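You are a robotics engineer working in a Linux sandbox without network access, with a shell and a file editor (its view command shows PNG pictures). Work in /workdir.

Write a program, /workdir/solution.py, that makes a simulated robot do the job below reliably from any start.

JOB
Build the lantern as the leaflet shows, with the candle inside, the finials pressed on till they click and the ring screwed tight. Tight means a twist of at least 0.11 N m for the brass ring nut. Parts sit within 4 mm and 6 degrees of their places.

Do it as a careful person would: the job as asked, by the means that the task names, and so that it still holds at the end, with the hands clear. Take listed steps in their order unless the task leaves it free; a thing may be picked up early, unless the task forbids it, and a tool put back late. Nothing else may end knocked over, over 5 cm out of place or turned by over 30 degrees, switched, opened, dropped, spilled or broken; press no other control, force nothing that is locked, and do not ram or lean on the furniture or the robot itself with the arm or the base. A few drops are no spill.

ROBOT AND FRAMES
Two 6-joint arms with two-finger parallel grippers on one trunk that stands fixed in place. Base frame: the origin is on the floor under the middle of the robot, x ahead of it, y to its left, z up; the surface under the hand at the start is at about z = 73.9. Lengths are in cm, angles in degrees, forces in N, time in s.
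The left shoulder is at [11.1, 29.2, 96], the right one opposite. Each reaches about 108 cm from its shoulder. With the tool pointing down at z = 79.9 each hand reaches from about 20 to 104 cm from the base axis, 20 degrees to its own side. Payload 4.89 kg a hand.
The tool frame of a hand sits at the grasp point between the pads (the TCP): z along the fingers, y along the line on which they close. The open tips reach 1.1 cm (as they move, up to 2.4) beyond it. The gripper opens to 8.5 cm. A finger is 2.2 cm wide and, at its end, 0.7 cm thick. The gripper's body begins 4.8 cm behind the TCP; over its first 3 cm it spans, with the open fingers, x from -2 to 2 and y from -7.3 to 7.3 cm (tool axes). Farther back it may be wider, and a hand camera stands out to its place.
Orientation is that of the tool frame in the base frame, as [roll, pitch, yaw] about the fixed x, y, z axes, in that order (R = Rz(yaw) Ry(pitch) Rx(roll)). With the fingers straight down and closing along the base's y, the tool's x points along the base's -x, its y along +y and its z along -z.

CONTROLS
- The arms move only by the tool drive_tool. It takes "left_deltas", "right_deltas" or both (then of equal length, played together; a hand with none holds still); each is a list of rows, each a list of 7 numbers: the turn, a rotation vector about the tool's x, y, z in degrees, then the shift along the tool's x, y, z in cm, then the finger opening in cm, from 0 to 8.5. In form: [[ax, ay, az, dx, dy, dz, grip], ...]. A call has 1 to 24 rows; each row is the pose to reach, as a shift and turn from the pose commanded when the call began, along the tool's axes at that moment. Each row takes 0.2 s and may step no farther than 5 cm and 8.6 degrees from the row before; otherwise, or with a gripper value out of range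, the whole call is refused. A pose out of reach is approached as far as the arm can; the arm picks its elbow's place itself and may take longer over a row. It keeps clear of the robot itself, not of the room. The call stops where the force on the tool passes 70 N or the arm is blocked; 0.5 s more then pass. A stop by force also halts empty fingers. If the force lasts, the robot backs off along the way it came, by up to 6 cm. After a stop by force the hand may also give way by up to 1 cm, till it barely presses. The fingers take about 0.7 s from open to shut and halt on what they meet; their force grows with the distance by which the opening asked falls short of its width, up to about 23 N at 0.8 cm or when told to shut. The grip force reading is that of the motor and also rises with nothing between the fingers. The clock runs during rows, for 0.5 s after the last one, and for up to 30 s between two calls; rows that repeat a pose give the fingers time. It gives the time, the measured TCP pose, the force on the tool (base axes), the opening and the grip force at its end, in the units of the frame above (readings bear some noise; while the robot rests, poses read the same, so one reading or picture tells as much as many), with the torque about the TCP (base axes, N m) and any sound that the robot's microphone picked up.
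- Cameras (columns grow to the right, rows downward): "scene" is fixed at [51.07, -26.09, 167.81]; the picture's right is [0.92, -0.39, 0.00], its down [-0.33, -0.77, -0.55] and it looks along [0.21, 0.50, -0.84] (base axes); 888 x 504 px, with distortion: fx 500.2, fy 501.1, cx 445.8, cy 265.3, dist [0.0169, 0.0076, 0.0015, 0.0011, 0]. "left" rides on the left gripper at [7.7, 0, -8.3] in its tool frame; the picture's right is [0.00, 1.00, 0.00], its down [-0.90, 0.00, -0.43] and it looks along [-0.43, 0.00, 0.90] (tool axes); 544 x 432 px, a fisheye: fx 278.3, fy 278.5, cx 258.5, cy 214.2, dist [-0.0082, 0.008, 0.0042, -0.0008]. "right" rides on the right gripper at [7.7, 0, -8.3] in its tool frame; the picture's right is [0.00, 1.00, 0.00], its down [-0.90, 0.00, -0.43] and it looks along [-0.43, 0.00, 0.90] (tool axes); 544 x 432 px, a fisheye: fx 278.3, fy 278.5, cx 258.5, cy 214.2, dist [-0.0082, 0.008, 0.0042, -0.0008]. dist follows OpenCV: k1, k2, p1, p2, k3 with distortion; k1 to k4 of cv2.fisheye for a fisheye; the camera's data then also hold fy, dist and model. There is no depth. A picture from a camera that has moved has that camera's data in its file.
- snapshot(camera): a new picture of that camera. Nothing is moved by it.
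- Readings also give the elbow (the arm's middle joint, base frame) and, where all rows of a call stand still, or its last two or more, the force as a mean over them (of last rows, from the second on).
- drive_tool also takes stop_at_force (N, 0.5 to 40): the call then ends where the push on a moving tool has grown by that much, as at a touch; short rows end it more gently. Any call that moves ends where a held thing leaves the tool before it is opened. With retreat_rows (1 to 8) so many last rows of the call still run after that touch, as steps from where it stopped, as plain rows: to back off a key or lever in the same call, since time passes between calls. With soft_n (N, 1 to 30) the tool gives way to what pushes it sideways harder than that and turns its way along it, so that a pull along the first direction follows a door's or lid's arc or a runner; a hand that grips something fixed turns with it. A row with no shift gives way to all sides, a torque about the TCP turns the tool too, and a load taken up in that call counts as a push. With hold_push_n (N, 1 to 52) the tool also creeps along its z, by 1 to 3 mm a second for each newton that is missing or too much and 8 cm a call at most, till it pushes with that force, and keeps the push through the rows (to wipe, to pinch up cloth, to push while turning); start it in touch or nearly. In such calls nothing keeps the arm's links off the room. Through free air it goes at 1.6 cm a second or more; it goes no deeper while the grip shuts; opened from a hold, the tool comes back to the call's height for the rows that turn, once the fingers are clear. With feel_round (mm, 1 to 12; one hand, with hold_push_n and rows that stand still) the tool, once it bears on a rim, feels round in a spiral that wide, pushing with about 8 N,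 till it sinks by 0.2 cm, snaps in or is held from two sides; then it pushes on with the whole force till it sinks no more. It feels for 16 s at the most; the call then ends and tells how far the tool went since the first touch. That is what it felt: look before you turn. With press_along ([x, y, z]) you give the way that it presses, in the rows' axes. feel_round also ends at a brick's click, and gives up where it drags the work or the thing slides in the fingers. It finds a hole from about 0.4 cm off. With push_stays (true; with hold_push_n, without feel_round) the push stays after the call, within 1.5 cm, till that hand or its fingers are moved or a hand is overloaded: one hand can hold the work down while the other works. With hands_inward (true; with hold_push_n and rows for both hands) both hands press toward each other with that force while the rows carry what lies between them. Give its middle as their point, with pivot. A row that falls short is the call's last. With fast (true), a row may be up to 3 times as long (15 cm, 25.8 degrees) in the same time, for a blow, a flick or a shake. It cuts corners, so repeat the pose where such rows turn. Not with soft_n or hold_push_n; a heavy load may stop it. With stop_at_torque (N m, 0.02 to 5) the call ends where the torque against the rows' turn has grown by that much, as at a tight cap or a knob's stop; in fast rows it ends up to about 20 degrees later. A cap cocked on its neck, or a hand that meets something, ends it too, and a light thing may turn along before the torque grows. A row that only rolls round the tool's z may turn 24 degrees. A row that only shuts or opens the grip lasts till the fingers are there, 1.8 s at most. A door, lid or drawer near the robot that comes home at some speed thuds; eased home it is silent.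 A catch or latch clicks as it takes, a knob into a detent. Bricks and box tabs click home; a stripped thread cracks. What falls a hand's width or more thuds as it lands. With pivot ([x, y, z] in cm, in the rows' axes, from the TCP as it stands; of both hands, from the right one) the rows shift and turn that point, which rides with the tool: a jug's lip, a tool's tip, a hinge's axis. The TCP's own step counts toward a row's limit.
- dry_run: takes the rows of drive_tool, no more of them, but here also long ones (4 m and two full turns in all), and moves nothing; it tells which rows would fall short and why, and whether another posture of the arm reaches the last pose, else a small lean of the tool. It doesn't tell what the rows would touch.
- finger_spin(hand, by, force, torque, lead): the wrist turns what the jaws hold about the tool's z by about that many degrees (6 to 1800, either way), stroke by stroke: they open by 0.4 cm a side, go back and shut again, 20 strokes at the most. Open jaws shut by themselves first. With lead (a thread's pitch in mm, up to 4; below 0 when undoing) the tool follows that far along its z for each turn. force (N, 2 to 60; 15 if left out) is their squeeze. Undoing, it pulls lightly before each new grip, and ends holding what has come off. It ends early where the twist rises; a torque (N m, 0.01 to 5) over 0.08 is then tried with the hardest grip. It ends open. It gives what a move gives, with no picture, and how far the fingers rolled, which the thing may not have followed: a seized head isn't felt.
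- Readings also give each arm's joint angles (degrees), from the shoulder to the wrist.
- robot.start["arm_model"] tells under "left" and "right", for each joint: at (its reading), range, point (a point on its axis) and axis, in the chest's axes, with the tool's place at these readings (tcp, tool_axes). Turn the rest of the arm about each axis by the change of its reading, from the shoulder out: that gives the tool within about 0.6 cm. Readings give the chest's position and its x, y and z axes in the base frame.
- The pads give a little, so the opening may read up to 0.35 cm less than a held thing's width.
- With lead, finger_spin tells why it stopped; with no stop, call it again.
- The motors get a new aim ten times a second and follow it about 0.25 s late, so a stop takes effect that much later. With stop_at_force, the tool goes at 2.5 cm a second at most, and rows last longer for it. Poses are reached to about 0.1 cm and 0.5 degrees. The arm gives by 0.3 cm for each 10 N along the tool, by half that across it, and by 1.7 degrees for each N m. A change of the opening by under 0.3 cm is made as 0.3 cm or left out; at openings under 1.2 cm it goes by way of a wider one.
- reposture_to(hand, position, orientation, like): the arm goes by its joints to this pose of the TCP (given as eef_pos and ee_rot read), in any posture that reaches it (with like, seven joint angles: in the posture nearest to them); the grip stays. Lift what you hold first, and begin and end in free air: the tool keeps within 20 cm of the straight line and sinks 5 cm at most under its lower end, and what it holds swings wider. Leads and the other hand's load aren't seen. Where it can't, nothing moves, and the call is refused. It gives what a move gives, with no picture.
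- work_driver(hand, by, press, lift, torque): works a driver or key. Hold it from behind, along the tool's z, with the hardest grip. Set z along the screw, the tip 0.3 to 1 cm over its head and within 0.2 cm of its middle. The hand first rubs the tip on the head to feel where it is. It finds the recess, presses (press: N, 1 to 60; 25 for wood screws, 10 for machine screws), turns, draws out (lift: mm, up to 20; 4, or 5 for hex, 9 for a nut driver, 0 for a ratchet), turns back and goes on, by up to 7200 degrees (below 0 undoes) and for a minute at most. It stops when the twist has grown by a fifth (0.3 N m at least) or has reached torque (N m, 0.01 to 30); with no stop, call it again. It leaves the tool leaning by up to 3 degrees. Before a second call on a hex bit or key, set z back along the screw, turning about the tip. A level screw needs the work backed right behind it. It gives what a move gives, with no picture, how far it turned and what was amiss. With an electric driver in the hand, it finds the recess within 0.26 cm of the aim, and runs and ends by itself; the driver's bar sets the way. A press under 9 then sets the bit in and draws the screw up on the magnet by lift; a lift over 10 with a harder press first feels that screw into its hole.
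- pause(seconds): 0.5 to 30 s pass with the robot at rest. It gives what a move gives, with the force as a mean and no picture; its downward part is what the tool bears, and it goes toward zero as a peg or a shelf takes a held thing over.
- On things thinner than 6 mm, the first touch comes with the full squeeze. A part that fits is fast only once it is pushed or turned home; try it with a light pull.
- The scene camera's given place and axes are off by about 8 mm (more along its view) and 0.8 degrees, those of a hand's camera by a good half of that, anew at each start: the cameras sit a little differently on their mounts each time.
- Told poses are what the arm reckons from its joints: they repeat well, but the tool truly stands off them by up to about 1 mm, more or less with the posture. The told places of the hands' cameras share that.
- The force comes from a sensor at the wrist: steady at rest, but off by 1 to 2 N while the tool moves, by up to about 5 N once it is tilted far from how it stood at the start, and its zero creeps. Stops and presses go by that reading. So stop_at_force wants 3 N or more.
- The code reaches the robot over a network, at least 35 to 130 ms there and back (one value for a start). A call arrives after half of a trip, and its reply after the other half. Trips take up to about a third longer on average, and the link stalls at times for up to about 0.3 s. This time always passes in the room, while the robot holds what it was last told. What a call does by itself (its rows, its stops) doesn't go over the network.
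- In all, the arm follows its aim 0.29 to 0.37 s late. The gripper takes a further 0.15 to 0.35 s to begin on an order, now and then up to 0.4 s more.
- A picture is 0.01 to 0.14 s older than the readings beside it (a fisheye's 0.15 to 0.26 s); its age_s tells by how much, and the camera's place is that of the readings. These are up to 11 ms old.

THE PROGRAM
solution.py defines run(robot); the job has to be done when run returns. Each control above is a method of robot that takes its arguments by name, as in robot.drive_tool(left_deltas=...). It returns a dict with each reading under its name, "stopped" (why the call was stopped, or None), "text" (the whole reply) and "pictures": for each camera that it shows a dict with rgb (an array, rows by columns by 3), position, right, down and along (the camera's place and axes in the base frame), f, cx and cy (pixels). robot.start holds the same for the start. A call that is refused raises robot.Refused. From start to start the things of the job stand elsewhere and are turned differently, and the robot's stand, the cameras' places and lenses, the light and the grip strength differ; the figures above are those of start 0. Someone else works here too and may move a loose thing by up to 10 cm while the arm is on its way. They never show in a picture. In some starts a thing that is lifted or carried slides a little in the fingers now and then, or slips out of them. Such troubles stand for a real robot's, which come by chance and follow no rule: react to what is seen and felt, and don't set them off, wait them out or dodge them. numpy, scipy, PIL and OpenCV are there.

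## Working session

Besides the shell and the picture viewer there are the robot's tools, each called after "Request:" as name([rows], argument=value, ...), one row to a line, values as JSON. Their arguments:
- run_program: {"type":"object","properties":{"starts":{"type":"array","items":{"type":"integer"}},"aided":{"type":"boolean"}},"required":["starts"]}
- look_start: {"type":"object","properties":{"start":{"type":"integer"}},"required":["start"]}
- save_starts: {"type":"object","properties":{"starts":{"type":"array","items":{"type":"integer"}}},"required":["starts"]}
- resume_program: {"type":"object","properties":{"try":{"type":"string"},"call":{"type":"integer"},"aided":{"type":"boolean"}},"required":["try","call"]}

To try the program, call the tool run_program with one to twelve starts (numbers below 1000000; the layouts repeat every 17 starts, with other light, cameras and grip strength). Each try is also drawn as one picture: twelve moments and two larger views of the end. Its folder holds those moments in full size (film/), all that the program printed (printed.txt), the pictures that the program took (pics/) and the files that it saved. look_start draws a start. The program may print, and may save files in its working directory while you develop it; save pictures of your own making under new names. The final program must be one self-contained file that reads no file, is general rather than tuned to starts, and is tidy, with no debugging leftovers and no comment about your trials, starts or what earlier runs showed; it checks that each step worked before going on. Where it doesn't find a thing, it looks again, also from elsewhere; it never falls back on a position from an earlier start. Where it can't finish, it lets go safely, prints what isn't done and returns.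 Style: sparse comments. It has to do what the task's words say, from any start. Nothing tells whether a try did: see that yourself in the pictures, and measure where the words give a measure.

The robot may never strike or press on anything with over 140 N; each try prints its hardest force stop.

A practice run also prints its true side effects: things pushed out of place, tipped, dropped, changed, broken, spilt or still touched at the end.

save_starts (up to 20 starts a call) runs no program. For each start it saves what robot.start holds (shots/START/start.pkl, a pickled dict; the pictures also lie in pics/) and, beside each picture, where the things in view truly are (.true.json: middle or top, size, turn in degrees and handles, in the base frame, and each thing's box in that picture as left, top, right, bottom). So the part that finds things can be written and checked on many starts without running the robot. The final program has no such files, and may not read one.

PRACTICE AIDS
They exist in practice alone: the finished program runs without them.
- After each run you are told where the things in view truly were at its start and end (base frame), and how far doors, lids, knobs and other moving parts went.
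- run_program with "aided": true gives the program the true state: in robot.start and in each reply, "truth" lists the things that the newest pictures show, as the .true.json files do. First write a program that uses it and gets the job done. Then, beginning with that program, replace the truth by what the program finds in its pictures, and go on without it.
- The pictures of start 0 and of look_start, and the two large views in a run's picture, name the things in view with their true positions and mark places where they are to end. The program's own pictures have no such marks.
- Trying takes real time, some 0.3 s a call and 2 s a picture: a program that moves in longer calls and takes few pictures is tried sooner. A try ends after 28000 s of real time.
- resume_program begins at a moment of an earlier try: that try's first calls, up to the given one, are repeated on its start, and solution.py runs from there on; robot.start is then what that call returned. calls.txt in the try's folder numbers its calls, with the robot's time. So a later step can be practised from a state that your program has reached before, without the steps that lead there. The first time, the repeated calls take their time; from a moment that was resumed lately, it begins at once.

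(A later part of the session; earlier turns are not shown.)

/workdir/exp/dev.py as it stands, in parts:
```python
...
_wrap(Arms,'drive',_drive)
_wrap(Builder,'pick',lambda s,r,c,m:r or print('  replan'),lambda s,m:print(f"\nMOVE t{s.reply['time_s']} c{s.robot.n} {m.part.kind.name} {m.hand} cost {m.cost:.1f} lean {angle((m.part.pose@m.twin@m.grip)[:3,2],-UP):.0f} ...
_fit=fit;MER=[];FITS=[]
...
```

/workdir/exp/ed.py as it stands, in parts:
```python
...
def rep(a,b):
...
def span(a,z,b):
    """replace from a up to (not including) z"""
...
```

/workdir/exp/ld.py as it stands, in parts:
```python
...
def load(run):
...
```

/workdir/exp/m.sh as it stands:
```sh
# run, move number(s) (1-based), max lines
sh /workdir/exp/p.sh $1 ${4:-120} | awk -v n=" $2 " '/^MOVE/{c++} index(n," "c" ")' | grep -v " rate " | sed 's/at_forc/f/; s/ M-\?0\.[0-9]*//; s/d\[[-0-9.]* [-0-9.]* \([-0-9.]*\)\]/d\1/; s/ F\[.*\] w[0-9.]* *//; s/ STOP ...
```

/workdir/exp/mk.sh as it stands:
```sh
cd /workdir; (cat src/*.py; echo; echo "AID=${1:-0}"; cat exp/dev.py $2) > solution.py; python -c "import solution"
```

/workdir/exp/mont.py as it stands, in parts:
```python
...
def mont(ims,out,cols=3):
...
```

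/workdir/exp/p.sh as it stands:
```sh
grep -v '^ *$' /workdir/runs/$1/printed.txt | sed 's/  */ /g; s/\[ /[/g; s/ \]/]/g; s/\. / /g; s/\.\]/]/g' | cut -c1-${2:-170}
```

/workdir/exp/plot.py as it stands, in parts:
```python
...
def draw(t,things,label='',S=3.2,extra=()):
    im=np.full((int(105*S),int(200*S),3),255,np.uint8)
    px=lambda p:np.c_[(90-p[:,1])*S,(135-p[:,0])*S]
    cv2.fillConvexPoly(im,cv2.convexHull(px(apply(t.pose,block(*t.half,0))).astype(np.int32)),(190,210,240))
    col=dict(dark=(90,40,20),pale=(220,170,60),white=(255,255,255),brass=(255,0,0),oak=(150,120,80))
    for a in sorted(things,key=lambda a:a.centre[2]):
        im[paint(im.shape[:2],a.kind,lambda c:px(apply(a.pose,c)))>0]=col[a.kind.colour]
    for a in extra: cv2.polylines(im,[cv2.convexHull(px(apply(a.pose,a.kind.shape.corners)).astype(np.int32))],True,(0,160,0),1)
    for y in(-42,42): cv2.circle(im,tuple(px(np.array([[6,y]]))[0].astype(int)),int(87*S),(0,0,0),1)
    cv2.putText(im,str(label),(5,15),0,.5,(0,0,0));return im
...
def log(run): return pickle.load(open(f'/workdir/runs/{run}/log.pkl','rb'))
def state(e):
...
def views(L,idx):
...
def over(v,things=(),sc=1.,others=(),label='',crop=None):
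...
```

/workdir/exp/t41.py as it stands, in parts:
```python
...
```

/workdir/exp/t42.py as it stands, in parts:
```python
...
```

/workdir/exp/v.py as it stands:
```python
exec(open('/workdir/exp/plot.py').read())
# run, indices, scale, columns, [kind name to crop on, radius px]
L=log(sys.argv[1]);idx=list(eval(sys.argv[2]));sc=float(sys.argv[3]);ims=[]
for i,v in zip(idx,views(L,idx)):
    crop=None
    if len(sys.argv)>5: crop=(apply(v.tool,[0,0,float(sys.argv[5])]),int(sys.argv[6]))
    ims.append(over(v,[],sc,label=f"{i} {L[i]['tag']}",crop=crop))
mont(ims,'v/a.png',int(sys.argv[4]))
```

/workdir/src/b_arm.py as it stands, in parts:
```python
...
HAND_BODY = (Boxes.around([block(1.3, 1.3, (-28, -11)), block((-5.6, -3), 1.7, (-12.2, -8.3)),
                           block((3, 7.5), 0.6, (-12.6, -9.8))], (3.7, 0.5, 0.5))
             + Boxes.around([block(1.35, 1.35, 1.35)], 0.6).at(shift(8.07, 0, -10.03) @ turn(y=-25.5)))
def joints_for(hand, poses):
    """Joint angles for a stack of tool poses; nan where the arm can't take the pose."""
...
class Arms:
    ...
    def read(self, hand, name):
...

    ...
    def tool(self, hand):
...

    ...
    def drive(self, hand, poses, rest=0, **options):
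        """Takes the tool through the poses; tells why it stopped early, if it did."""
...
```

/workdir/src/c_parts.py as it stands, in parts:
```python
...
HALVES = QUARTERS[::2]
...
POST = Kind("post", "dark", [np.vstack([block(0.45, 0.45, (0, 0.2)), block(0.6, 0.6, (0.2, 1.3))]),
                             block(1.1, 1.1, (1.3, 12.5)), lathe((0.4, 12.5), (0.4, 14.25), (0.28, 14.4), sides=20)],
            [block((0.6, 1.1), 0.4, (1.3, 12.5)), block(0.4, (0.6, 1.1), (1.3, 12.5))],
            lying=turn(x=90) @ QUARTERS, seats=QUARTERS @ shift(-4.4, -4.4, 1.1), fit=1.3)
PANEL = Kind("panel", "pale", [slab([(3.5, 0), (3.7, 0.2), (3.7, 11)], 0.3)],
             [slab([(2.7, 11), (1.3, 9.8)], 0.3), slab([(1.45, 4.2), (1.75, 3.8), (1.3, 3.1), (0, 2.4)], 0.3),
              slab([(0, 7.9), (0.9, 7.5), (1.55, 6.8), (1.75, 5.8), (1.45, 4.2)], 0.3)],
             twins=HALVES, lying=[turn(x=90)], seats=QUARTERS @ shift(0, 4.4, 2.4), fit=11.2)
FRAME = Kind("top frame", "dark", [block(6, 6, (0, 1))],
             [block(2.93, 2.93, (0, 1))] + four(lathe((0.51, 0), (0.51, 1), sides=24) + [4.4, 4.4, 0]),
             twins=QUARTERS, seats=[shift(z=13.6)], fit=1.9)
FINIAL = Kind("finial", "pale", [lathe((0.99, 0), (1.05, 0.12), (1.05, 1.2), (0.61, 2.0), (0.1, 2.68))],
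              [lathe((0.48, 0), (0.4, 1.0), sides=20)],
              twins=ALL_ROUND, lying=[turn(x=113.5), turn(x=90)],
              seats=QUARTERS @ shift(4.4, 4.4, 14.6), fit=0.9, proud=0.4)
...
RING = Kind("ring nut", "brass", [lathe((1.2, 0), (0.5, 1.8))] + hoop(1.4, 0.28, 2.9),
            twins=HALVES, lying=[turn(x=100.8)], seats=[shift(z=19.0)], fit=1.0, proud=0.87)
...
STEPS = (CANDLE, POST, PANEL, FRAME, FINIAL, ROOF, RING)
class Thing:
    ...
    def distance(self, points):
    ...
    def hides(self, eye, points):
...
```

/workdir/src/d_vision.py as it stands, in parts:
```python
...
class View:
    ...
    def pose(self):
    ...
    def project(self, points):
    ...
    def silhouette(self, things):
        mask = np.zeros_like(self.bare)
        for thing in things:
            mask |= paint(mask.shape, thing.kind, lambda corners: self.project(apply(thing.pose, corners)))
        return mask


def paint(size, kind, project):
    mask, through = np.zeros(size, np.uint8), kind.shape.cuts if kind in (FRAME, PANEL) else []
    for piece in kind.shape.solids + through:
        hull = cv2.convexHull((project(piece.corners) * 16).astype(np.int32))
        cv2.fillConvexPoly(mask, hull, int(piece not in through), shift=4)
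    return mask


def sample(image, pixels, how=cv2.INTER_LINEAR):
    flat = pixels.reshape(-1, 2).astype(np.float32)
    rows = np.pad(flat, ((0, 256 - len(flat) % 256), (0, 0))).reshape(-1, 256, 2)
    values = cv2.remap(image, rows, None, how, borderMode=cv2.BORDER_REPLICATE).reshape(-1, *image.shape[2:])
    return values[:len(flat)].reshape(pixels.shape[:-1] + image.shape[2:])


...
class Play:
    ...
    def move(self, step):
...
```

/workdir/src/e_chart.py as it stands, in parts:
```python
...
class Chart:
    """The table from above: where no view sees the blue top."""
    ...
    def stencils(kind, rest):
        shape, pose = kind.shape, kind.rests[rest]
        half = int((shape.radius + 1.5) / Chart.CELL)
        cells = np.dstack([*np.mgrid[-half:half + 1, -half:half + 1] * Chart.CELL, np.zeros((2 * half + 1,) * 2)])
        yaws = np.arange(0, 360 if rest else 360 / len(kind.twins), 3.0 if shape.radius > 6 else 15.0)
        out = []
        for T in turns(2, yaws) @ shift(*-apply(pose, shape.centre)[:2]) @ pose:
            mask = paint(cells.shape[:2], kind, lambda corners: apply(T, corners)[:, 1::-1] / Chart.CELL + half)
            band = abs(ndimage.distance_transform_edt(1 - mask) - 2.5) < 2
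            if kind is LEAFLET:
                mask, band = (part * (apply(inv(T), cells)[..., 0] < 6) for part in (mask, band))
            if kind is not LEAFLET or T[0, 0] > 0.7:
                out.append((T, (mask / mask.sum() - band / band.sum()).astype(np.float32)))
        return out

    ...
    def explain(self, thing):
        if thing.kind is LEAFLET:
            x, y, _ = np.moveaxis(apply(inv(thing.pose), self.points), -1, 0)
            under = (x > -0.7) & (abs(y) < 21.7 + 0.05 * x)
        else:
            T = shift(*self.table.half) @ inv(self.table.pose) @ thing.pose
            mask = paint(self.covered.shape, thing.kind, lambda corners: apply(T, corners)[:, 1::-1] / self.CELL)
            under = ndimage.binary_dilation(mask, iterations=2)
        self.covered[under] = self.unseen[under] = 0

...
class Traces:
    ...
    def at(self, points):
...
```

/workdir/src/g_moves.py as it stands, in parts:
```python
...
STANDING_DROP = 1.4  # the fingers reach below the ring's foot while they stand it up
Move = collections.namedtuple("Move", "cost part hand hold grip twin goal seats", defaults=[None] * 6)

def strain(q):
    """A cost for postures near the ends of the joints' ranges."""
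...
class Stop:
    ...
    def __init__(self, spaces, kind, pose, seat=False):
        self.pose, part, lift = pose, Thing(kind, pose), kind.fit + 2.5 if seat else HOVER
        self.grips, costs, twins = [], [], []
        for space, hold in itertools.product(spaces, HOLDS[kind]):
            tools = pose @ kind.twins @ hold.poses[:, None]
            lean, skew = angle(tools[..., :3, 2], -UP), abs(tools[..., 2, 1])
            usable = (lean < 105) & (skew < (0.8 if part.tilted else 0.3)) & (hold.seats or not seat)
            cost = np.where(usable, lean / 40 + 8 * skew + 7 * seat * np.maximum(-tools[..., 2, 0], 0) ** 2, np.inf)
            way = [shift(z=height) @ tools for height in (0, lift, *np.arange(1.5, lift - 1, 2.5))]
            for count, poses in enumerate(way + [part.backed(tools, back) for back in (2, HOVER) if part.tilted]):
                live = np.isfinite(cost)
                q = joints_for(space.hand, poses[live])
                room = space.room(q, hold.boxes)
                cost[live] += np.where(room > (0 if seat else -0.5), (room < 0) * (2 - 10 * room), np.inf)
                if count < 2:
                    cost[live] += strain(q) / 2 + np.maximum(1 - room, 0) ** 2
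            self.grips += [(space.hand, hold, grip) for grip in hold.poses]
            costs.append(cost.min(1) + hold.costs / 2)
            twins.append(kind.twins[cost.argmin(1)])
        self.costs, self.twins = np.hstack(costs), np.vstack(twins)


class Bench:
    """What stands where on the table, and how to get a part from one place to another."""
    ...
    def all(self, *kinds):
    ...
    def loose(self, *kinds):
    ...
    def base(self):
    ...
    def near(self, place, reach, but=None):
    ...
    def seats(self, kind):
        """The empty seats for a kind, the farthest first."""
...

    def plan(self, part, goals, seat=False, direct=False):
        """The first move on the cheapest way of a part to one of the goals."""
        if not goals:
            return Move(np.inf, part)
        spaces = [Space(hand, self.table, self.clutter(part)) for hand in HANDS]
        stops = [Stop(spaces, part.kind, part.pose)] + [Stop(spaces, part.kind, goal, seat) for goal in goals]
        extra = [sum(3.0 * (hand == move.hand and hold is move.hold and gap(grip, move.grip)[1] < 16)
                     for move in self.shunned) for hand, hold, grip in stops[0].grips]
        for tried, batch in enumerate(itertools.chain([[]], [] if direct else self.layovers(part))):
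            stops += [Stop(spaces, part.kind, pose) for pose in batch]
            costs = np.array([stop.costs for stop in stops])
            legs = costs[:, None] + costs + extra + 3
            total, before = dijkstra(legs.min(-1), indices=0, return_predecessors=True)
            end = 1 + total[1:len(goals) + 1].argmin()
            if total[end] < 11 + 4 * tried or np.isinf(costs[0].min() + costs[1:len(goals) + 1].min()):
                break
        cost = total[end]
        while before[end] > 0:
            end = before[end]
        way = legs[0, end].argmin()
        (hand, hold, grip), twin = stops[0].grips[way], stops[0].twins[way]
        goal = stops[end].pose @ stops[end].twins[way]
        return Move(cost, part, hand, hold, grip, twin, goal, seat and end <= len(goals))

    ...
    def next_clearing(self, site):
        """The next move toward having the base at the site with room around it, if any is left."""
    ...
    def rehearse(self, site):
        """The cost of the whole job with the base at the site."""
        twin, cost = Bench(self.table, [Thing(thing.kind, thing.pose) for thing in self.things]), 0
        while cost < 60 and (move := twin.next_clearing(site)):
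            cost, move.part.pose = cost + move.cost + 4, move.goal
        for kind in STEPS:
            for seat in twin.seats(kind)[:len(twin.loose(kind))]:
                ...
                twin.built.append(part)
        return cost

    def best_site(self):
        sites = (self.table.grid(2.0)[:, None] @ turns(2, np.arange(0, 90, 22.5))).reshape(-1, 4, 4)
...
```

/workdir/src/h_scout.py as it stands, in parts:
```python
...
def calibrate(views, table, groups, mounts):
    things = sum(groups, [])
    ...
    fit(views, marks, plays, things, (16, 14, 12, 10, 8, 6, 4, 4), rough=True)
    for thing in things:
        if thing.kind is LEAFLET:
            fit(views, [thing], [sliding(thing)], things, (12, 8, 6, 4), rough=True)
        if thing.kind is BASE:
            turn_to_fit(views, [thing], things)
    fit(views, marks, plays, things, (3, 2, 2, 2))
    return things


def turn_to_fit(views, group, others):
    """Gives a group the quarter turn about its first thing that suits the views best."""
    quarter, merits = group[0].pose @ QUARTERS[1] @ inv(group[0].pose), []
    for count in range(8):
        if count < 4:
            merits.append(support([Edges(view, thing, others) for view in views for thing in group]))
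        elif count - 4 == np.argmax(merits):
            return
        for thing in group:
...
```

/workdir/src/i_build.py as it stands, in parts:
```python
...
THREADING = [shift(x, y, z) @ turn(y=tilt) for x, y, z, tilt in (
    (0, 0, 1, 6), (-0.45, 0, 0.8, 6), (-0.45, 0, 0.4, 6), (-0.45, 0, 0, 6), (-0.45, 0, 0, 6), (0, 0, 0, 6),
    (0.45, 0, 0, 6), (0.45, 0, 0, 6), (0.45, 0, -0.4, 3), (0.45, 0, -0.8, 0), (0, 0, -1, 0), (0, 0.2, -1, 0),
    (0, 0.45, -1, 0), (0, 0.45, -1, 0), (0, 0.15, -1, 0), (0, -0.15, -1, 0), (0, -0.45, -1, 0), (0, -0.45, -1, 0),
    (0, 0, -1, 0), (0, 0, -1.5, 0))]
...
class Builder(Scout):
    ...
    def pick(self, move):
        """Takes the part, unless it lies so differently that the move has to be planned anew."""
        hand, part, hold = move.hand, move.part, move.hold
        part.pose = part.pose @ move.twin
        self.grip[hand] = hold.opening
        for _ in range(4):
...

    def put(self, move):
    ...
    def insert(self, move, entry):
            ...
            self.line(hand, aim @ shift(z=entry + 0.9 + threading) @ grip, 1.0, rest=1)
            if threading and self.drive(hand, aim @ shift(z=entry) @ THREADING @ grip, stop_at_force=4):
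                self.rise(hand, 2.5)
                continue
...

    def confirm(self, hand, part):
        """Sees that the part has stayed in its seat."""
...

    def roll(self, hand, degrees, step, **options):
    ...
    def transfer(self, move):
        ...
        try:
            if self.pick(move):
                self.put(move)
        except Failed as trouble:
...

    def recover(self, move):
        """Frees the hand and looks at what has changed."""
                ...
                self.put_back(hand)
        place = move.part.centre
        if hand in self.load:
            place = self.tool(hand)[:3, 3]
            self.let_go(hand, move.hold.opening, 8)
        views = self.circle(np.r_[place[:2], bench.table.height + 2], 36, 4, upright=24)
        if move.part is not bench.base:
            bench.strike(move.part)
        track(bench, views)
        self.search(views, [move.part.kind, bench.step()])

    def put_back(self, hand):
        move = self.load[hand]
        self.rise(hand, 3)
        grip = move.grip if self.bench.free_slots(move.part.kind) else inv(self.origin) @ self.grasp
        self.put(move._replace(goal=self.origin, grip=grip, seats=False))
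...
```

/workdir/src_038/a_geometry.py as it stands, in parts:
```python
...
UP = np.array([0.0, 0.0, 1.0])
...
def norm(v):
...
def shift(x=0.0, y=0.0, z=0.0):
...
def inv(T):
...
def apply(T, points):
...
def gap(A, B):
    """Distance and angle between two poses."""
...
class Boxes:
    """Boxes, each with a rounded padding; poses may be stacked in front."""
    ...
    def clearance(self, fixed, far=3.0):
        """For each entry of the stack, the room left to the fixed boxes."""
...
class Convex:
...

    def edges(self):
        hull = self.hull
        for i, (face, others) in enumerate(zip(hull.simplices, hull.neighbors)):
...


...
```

```bash
cd /workdir && python - <<'E'
exec(open('/workdir/exp/ed.py').read())
span('''        hull = cv2.convexHull((project(piece.corners) * 16)''','''    return mask


def sample''','''        rim = piece.corners[cv2.convexHull(project(piece.corners).astype(np.float32), returnPoints=False)[:, 0]]
        rim = np.linspace(rim, np.roll(rim, -1, 0), 1 + int(piece.radius), endpoint=False, axis=1).reshape(-1, 3)
        cv2.fillPoly(mask, [(project(rim) * 16).astype(np.int32)], int(piece not in through), shift=4)
''')
span('''        try:
            if self.pick(move):''','''    def recover(self''','''        place = move.part.centre
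        try:
            if self.pick(move):
                self.put(move)
        except Failed as trouble:
            print(f"Setback: {trouble}.")
            self.bench.shunned.append(move)
            if self.load or not isinstance(trouble, Blocked):
                self.recover(move)
            gone = all(norm(part.centre - place) > 1 for part in self.bench.all(move.part.kind))
            if gone and isinstance(trouble, (Lost, Dropped)):
                self.bench.shunned.pop()  # the grip was not to blame

''')
rep('''            if threading and self.drive(hand, aim @ shift(z=entry) @ THREADING @ grip, stop_at_force=4):
''','''            if threading and not self.thread(hand, aim @ shift(z=entry)):
''')
rep('''    def confirm(self, hand, part):''','''    def thread(self, hand, mouth):
        """Starts the held panel in its grooves, leaning it the way that suits the arm; tells whether it went freely."""
        ways = [mouth @ T @ THREADING @ T @ self.load[hand].grip for T in HALVES]
        way = min(ways, key=lambda poses: np.minimum(strain(joints_for(hand, poses)), 20).sum())
        return not self.drive(hand, way, stop_at_force=4)

    def confirm(self, hand, part):''')
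E
python exp/lint.py; python exp/t42.py | head -3; sh exp/m.sh 039_start103 "16 17" 30 | cut -c1-220; echo;  sh exp/m.sh 039_start110 "13 14" 30 | cut -c1-220; echo; sh exp/m.sh 039_start102 "5" 30 | cut -c1-220;  sh exp/m.sh 039_start109 "39 40" 8 | cut -c1-220
```

```text
2057 lines; 0 over 120; max 120
74 1 0.20902668318659354 False [-0.05  0.13 -0.  ] 4.46
79 1 0.1862782357441207 False [-0.06  0.08 -0.  ] 4.49
84 1 0.20958573970806973 False [-0.06  0.07 -0.  ] 4.49
MOVE t611.1 c268 finial right cost 14.3 lean 0/0 [92 -38 74]->[73 -17 75] relay
 #61 place [0.07 -0.02 0] 2.9 [0.67]
Setback: the fingers missed the finial.
SEARCHED 658.6 71 missing []
MOVE t658.6 c294 finial right cost 5.1 lean 8/8 [97 -35 74]->[60 -89 88] 
 #71 place [0.02 -0.06 0] 0.0 [0.31]
 #72 grip [-0.01 0.01 -0.09][0.6 -1.2 -0.4] [0.82] L [-0.08 0.07 -0.02] 0.1 0.87 0.82 f4! d0.78 z91.57 felt [0.02 0.06 -0.08]
 #73 seated True [0.93] [0.01 0.03 0.05] 0.1
 #74 lantern [0.01 -0.04 0] 0.2 0.88 0.81 f5! d0.56 z92.94 push_n15 d-0.17 z92.77snap

MOVE t514.8 c232 finial left cost 14.9 lean 41/72 [76 29 76]->[75 0 90] 
 #56 place [-0.01 0.02 0] 0.5 [0.51]
 #57 grip [0.34 0.02 -0.43][0.8 2.7 -0.6] [0.72] L [0.01 0.05 0.08] 0.2 0.68 0.74 f4! d0.48 z91.70 felt [0.22 -0.01 0.22] f4! d0.61 z91.70
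 #58Setback: the finial sits askew in the fingers. f4! d0.36 z77.35
SEARCHED 578.9 63 missing []
MOVE t578.9 c265 finial left cost 12.1 lean 2/1 [76 29 76]->[69 -15 76] relay
 #63 place [0.08 0.04 0] 3.5 [0.4] f4! d0.28 z77.16

MOVE t207.9 c87 post left cost 3.5 lean 0/0 [85 42 81]->[72 14 75] 
 #24 place [-0.03 -0.05 -0.01] 0.2 [0.72]
 #25 grip [-0.01 -0.01 -0.1][-0 -0 0] [0.53] L [0.05 0.11 -0] 0.2 0.85 0.66 f4! d1.78 z87.81
 #26 grip [0.01 0.01 0.01][0 -0 0] [0.53] L [0 -0.03 -0] 0.0 0.84 0.59 f4! d1.75 z87.79
 #27 grip [-0.01 0 0.07][0 -0.2 0] [0.45] L [0.01 -0.05 -0.01] 0.1 0.83 0.6 f4! d1.7 z87.79
 #28 grip [-0 0.01 -0.06][-0 0.2 0] [0.48] L [0 0.04 -0] 0.1 0.81 0.59 f4! d1.77 z87.79
 #29 grip [0 0 -0][-0.1 -0.1 -0] [0.51] L [0.01 0.01 -0] 0.0 0.83 0.55 f4! d0.5 z86.52
 #30 seated True [0.74] [-0.01 0.06 0.06] 0.8
MOVE t1189.3 c563 ring nut left cost 12.8 lean 36/65 [82 38 74]->[67 -18 75] relay
 #166 place [-0.05 0.11 -0] 0.7 [0.54]
Setback: no free way for the left arm. f4! d0.29 z76.32
 ident ring nut [82 38.1 74.3] -0.2 0.79
SEARCHED 1236.3 171 missing []
MOVE t1236.3 c585 ring nut left cost 13.8 lean 0/0 [82 38 74]->[68 -19 75] relay
 #171 place [0.11 0.03 0] 3.3 [0.48] f4! d0.34 z76.28
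```

```bash
cd /workdir && cat > exp/t44.py <<'E'
exec(open('/workdir/exp/plot.py').read())
ims=[]
L=log('039_start109');v,=views(L,[74]);b=state(L[74]);r=b.all(RING)[0]
im=v.picture['rgb'].copy()
for o in b.near(r.centre,15,r):
    print(o.kind.name,(v.silhouette([o])&v.silhouette([r])).sum(),v.project(apply(o.pose,o.kind.shape.corners)).round().tolist());im[v.silhouette([o])>0,0]=150
ims.append(cv2.resize(im,(360,360)))
def held(run,i):
    L=log(run);v,=views(L,[i]);b=state(L[i+1] if L[i+1]['load'] else L[i]);(h,(k,g)),=(L[i+1]['load'] or L[i]['load']).items();p=b.things[k];p.pose=v.tool@inv(g);return over(v,[p,b.base] if p.kind is POST else [p],2.5,label=f'{run} {i}',crop=(p.pose[:3,3],180),others=[p])
def pl(run,i,kind):
    L=log(run);v,=views(L,[i]);b=state(L[i]);p=min(b.loose(kind),key=lambda t:t.distance(v.tool[:3,3]));return over(v,[p],2.5,label=f'{run} {i}',crop=(p.centre,180))
ims+=[pl('039_start103',61,FINIAL),pl('039_start103',71,FINIAL),pl('039_start110',56,FINIAL),held('039_start110',57),held('039_start110',58),held('039_start102',25),held('039_start102',28)]
mont(ims,'v/a.png',4)
E
python exp/t44.py; grep -n -A3 "#61" runs/039_start103/printed.txt | cut -c1-200 | head; sed -n 270,280p runs/039_start103/calls.txt
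```

```text
leaflet 3453 [[787.0, -146.0], [296.0, -369.0], [690.0, -361.0], [-44.0, -409.0], [1027.0, 20.0], [-514.0, 623.0], [1027.0, 18.0], [-520.0, 612.0]]
post rack 0 [[531.0, -87.0], [570.0, -74.0], [82.0, 130.0], [70.0, 155.0], [499.0, -234.0], [542.0, -243.0], [11.0, 81.0], [-8.0, 106.0]]
120:  #61  place [ 0.07 -0.02  0.  ] 2.9 [0.67]
121-Setback: the fingers missed the finial.
122-SEARCHED 658.6 71 missing []
123-
270 616.6 s snapshot
271 617.8 s drive_tool
272 620.3 s drive_tool
273 621.9 s drive_tool
274 623.6 s drive_tool
275 625.8 s drive_tool
276 628.1 s drive_tool
277 630.1 s drive_tool
278 630.2 s snapshot
279 634.0 s drive_tool
280 634.1 s snapshot
```

View /workdir/v/a.png

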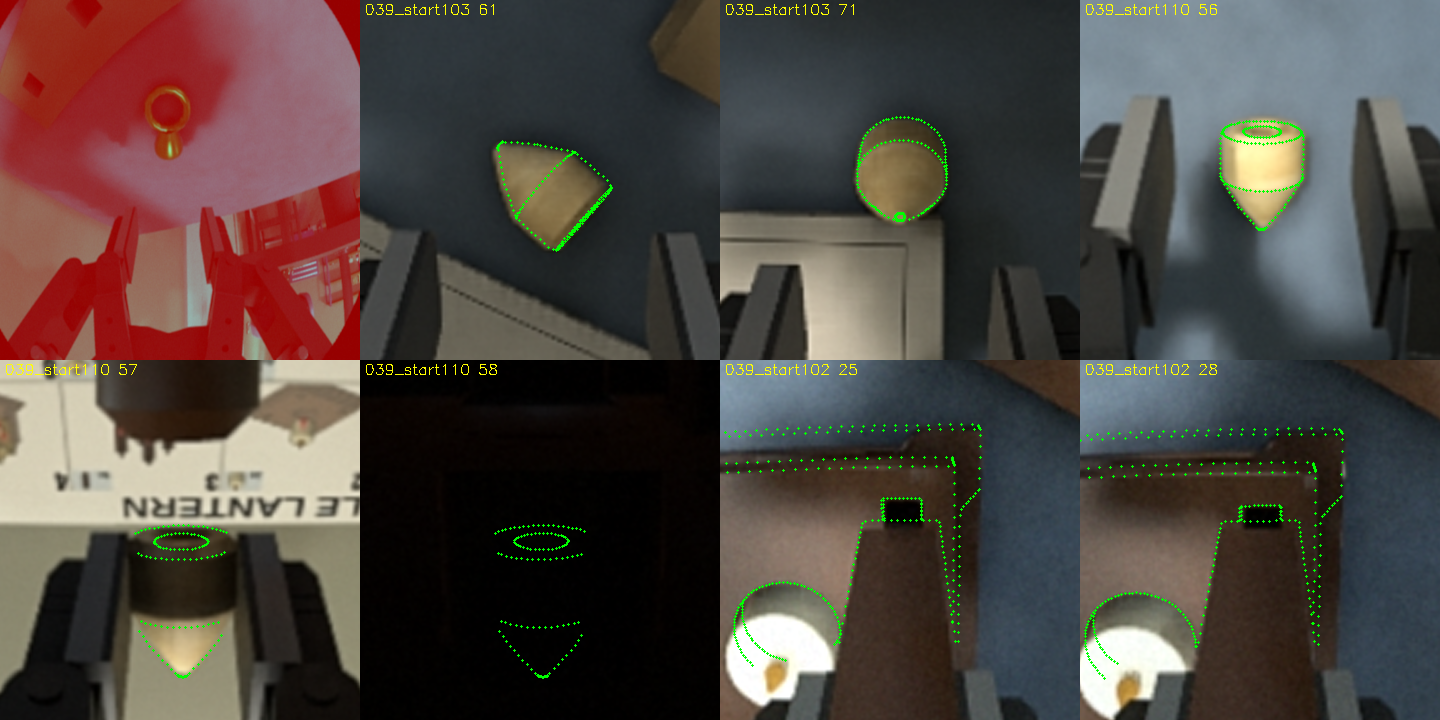

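```bash
cd /workdir && python - <<'E'
exec(open('/workdir/exp/ed.py').read())
rep('''    def edges(self):
        hull = self.hull''','''    def contour(self, eye):
        """Points along its contour as seen from the eye, in their order."""
        normal, rays = self.normals[(self.normals @ eye + self.offsets).argmax()], self.corners - eye
        flat = np.delete(rays / np.minimum(rays @ normal, -1e-3)[:, None], abs(normal).argmax(), axis=1)
        rim = self.corners[cv2.convexHull(np.ascontiguousarray(flat, np.float32), returnPoints=False)[:, 0]]
        return np.linspace(rim, np.roll(rim, -1, 0), 1 + int(self.radius), endpoint=False, axis=1).reshape(-1, 3)

    def edges(self):
        hull = self.hull''')
span('''        for thing in things:
            mask |= paint(''','''def sample(''','''        for thing in things:
            if not thing.hides(self.eye, apply(self.pose, [-200 * UP]))[0]:
                mask |= paint(mask.shape, thing, self.project, self.eye)
        return mask


def paint(size, thing, project, eye=None):
    """The silhouette of a thing as seen from the eye, or from far above."""
    shape, eye = thing.kind.shape, apply(inv(thing.pose), thing.centre + 1000 * UP if eye is None else eye)
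    mask, through = np.zeros(size, np.uint8), shape.cuts if thing.kind in (FRAME, PANEL) else []
    for piece in shape.solids + through:
        rim = project(apply(thing.pose, piece.contour(eye)))
        cv2.fillPoly(mask, [(rim * 16).astype(np.int32)], int(piece not in through), shift=4)
    return mask


''')
rep('''paint(cells.shape[:2], kind, lambda corners: apply(T, corners)[:, 1::-1] / Chart.CELL + half)''','''paint(cells.shape[:2], Thing(kind, T), lambda points: points[:, 1::-1] / Chart.CELL + half)''')
rep('''            T = shift(*self.table.half) @ inv(self.table.pose) @ thing.pose
            mask = paint(self.covered.shape, thing.kind, lambda corners: apply(T, corners)[:, 1::-1] / self.CELL)''','''            T = shift(*self.table.half) @ inv(self.table.pose)
            mask = paint(self.covered.shape, thing, lambda points: apply(T, points)[:, 1::-1] / self.CELL)''')
rep('''"cost part hand hold grip twin goal seats", defaults=[None] * 6)''','''"cost part hand hold grip goal seats", defaults=[None] * 5)''')
rep('''        extra = [sum(3.0 * (hand == move.hand and hold is move.hold and gap(grip, move.grip)[1] < 16)
                     for move in self.shunned) for hand, hold, grip in stops[0].grips]
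''','''        extra = [self.dislike(*grip) for grip in stops[0].grips]
''')
rep('''    def plan(self, part, goals''','''    def dislike(self, hand, hold, grip):
        """A cost for a grip that is like those that have gone wrong."""
        return sum(3.0 for move in self.shunned if move.hand == hand and move.hold is hold
                   and gap(move.part.kind.twins @ grip, move.grip)[1].min() < 16)

    def plan(self, part, goals''')
rep('''        goal = stops[end].pose @ stops[end].twins[way]
        return Move(cost, part, hand, hold, grip, twin, goal,''','''        goal = stops[end].pose @ stops[end].twins[way] @ inv(twin)
        return Move(cost, part, hand, hold, twin @ grip, goal,''')
rep('''        part.pose = part.pose @ move.twin
''','')
E
sed -i 's/m.part.pose@m.twin@m.grip/m.part.pose@m.grip/' exp/dev.py; sed -i 's/im\[paint(im.shape\[:2\],a.kind,lambda c:px(apply(a.pose,c)))>0\]/im[paint(im.shape[:2],a,px)>0]/' exp/plot.py
python exp/lint.py; grep -n "twin\b" src/*.py | cut -c1-140; python exp/t42.py | head -3; timeout 500 python exp/t41.py
```

```text
2069 lines; 0 over 120; max 120
src/c_parts.py:102:        ways = [rest @ twin for rest in self.kind.rests for twin in self.kind.twins]
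src/g_moves.py:69:    """A pose of a part on its way, with the cost and the best twin for each grip of each hand there."""
src/g_moves.py:196:        (hand, hold, grip), twin = stops[0].grips[way], stops[0].twins[way]
src/g_moves.py:197:        goal = stops[end].pose @ stops[end].twins[way] @ inv(twin)
src/g_moves.py:198:        return Move(cost, part, hand, hold, twin @ grip, goal, seat and end <= len(goals))
src/g_moves.py:234:        twin, cost = Bench(self.table, [Thing(thing.kind, thing.pose) for thing in self.things]), 0
src/g_moves.py:235:        while cost < 60 and (move := twin.next_clearing(site)):
src/g_moves.py:238:            for seat in twin.seats(kind)[:len(twin.loose(kind))]:
src/g_moves.py:239:                goal, part = twin.base.pose @ seat, max(twin.loose(kind), key=lambda part: part.pose[0, 3])
src/g_moves.py:240:                cost, part.pose = cost + min(twin.plan(part, [shift(z=kind.proud) @ goal], True).cost, 60), goal
src/g_moves.py:241:                twin.built.append(part)
74 1 0.5082877801355138 False [ 0.05  0.1  -0.  ] 4.46
79 1 0.48815214032008425 False [ 0.09  0.   -0.  ] 4.49
84 1 0.5251886813643725 False [-0.05  0.08 -0.  ] 4.49
030_start1 [0.17 0.06] 0.0 ['finial']
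030_start2 [0.18 0.24] -0.0 []
030_start3 [0.13 0.21] -0.0 []
030_start4 [0.41 0.51] 0.0 []
030_start5 [0.17 0.25] -0.0 []
030_start7 [0.23 0.37] 0.0 ['finial']
031_start10 [0.12 0.11] -0.0 []
031_start11 [0.21 0.23] 0.0 []
031_start12 [0.14 0.  ] 0.0 []
031_start13 [0.15 0.07] -0.0 ['finial']
031_start14 [0.19 0.1 ] -0.0 []
031_start15 [0.18 0.01] 0.0 ['finial']
031_start16 [0.21 0.06] 0.01 ['finial']
031_start17 [0.39 1.08] 0.0 ['finial']
031_start8 [0.22 0.04] 0.0 []
031_start9 [0.19 0.29] -0.0 ['finial']
```

```bash
cd /workdir && python exp/v.py 039_start110 "57,58" 0.8 2; python - <<'E'
exec(open('/workdir/exp/plot.py').read())
L=log('039_start110')
for i in (57,58):
    v,=views(L,[i]);b=state(L[i]);print(apply(inv(b.base.pose),v.eye),apply(inv(b.base.pose),v.tool[:3,3]),HAND_BODY.at(v.tool[None]).clearance(functools.reduce(Boxes.__add__,[t.boxes for t in b.built])))
E
```

```text
[-7.8  -4.39 15.23] [ 2.56 -4.44 19.91] [1.39]
[-7.29 -4.37 13.21] [ 2.78 -4.38 18.44] [1.11]
```

View /workdir/v/a.png

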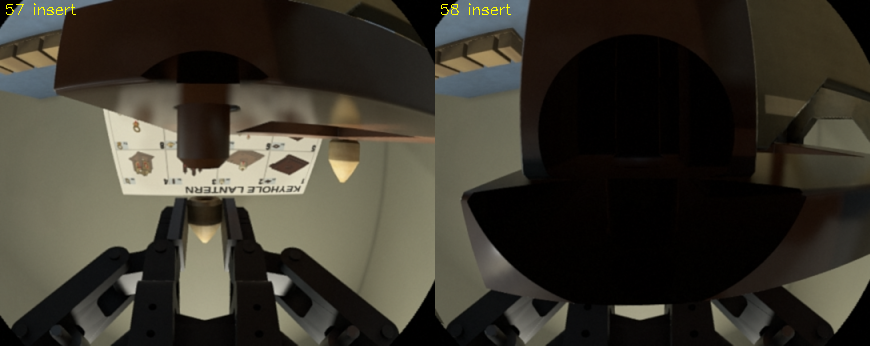

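```bash
cd /workdir && python - <<'E'
exec(open('/workdir/exp/ed.py').read())
rep('''            cost = np.where(usable, lean / 40 + 8 * skew + 7 * seat * np.maximum(-tools[..., 2, 0], 0) ** 2, np.inf)
''','''            camera_under = np.maximum(-tools[..., 2, 0], 0) ** 2
            cost = np.where(usable, lean / 40 + 8 * skew + 13 * seat * camera_under, np.inf)
''')
span('''        twin, cost = Bench(''','''        return cost

    def best_site''','''        model, cost = Bench(self.table, [Thing(thing.kind, thing.pose) for thing in self.things]), 0
        while cost < 60 and (move := model.next_clearing(site)):
            cost, move.part.pose = cost + move.cost + 4, move.goal
        for kind in STEPS:
            for seat in model.seats(kind)[:len(model.loose(kind))]:
                goal, part = model.base.pose @ seat, max(model.loose(kind), key=lambda part: part.pose[0, 3])
                cost, part.pose = cost + min(model.plan(part, [shift(z=kind.proud) @ goal], True).cost, 60), goal
                model.built.append(part)
''')
E
python exp/lint.py; sh exp/mk.sh 0
```

```text
2070 lines; 0 over 120; max 120
```

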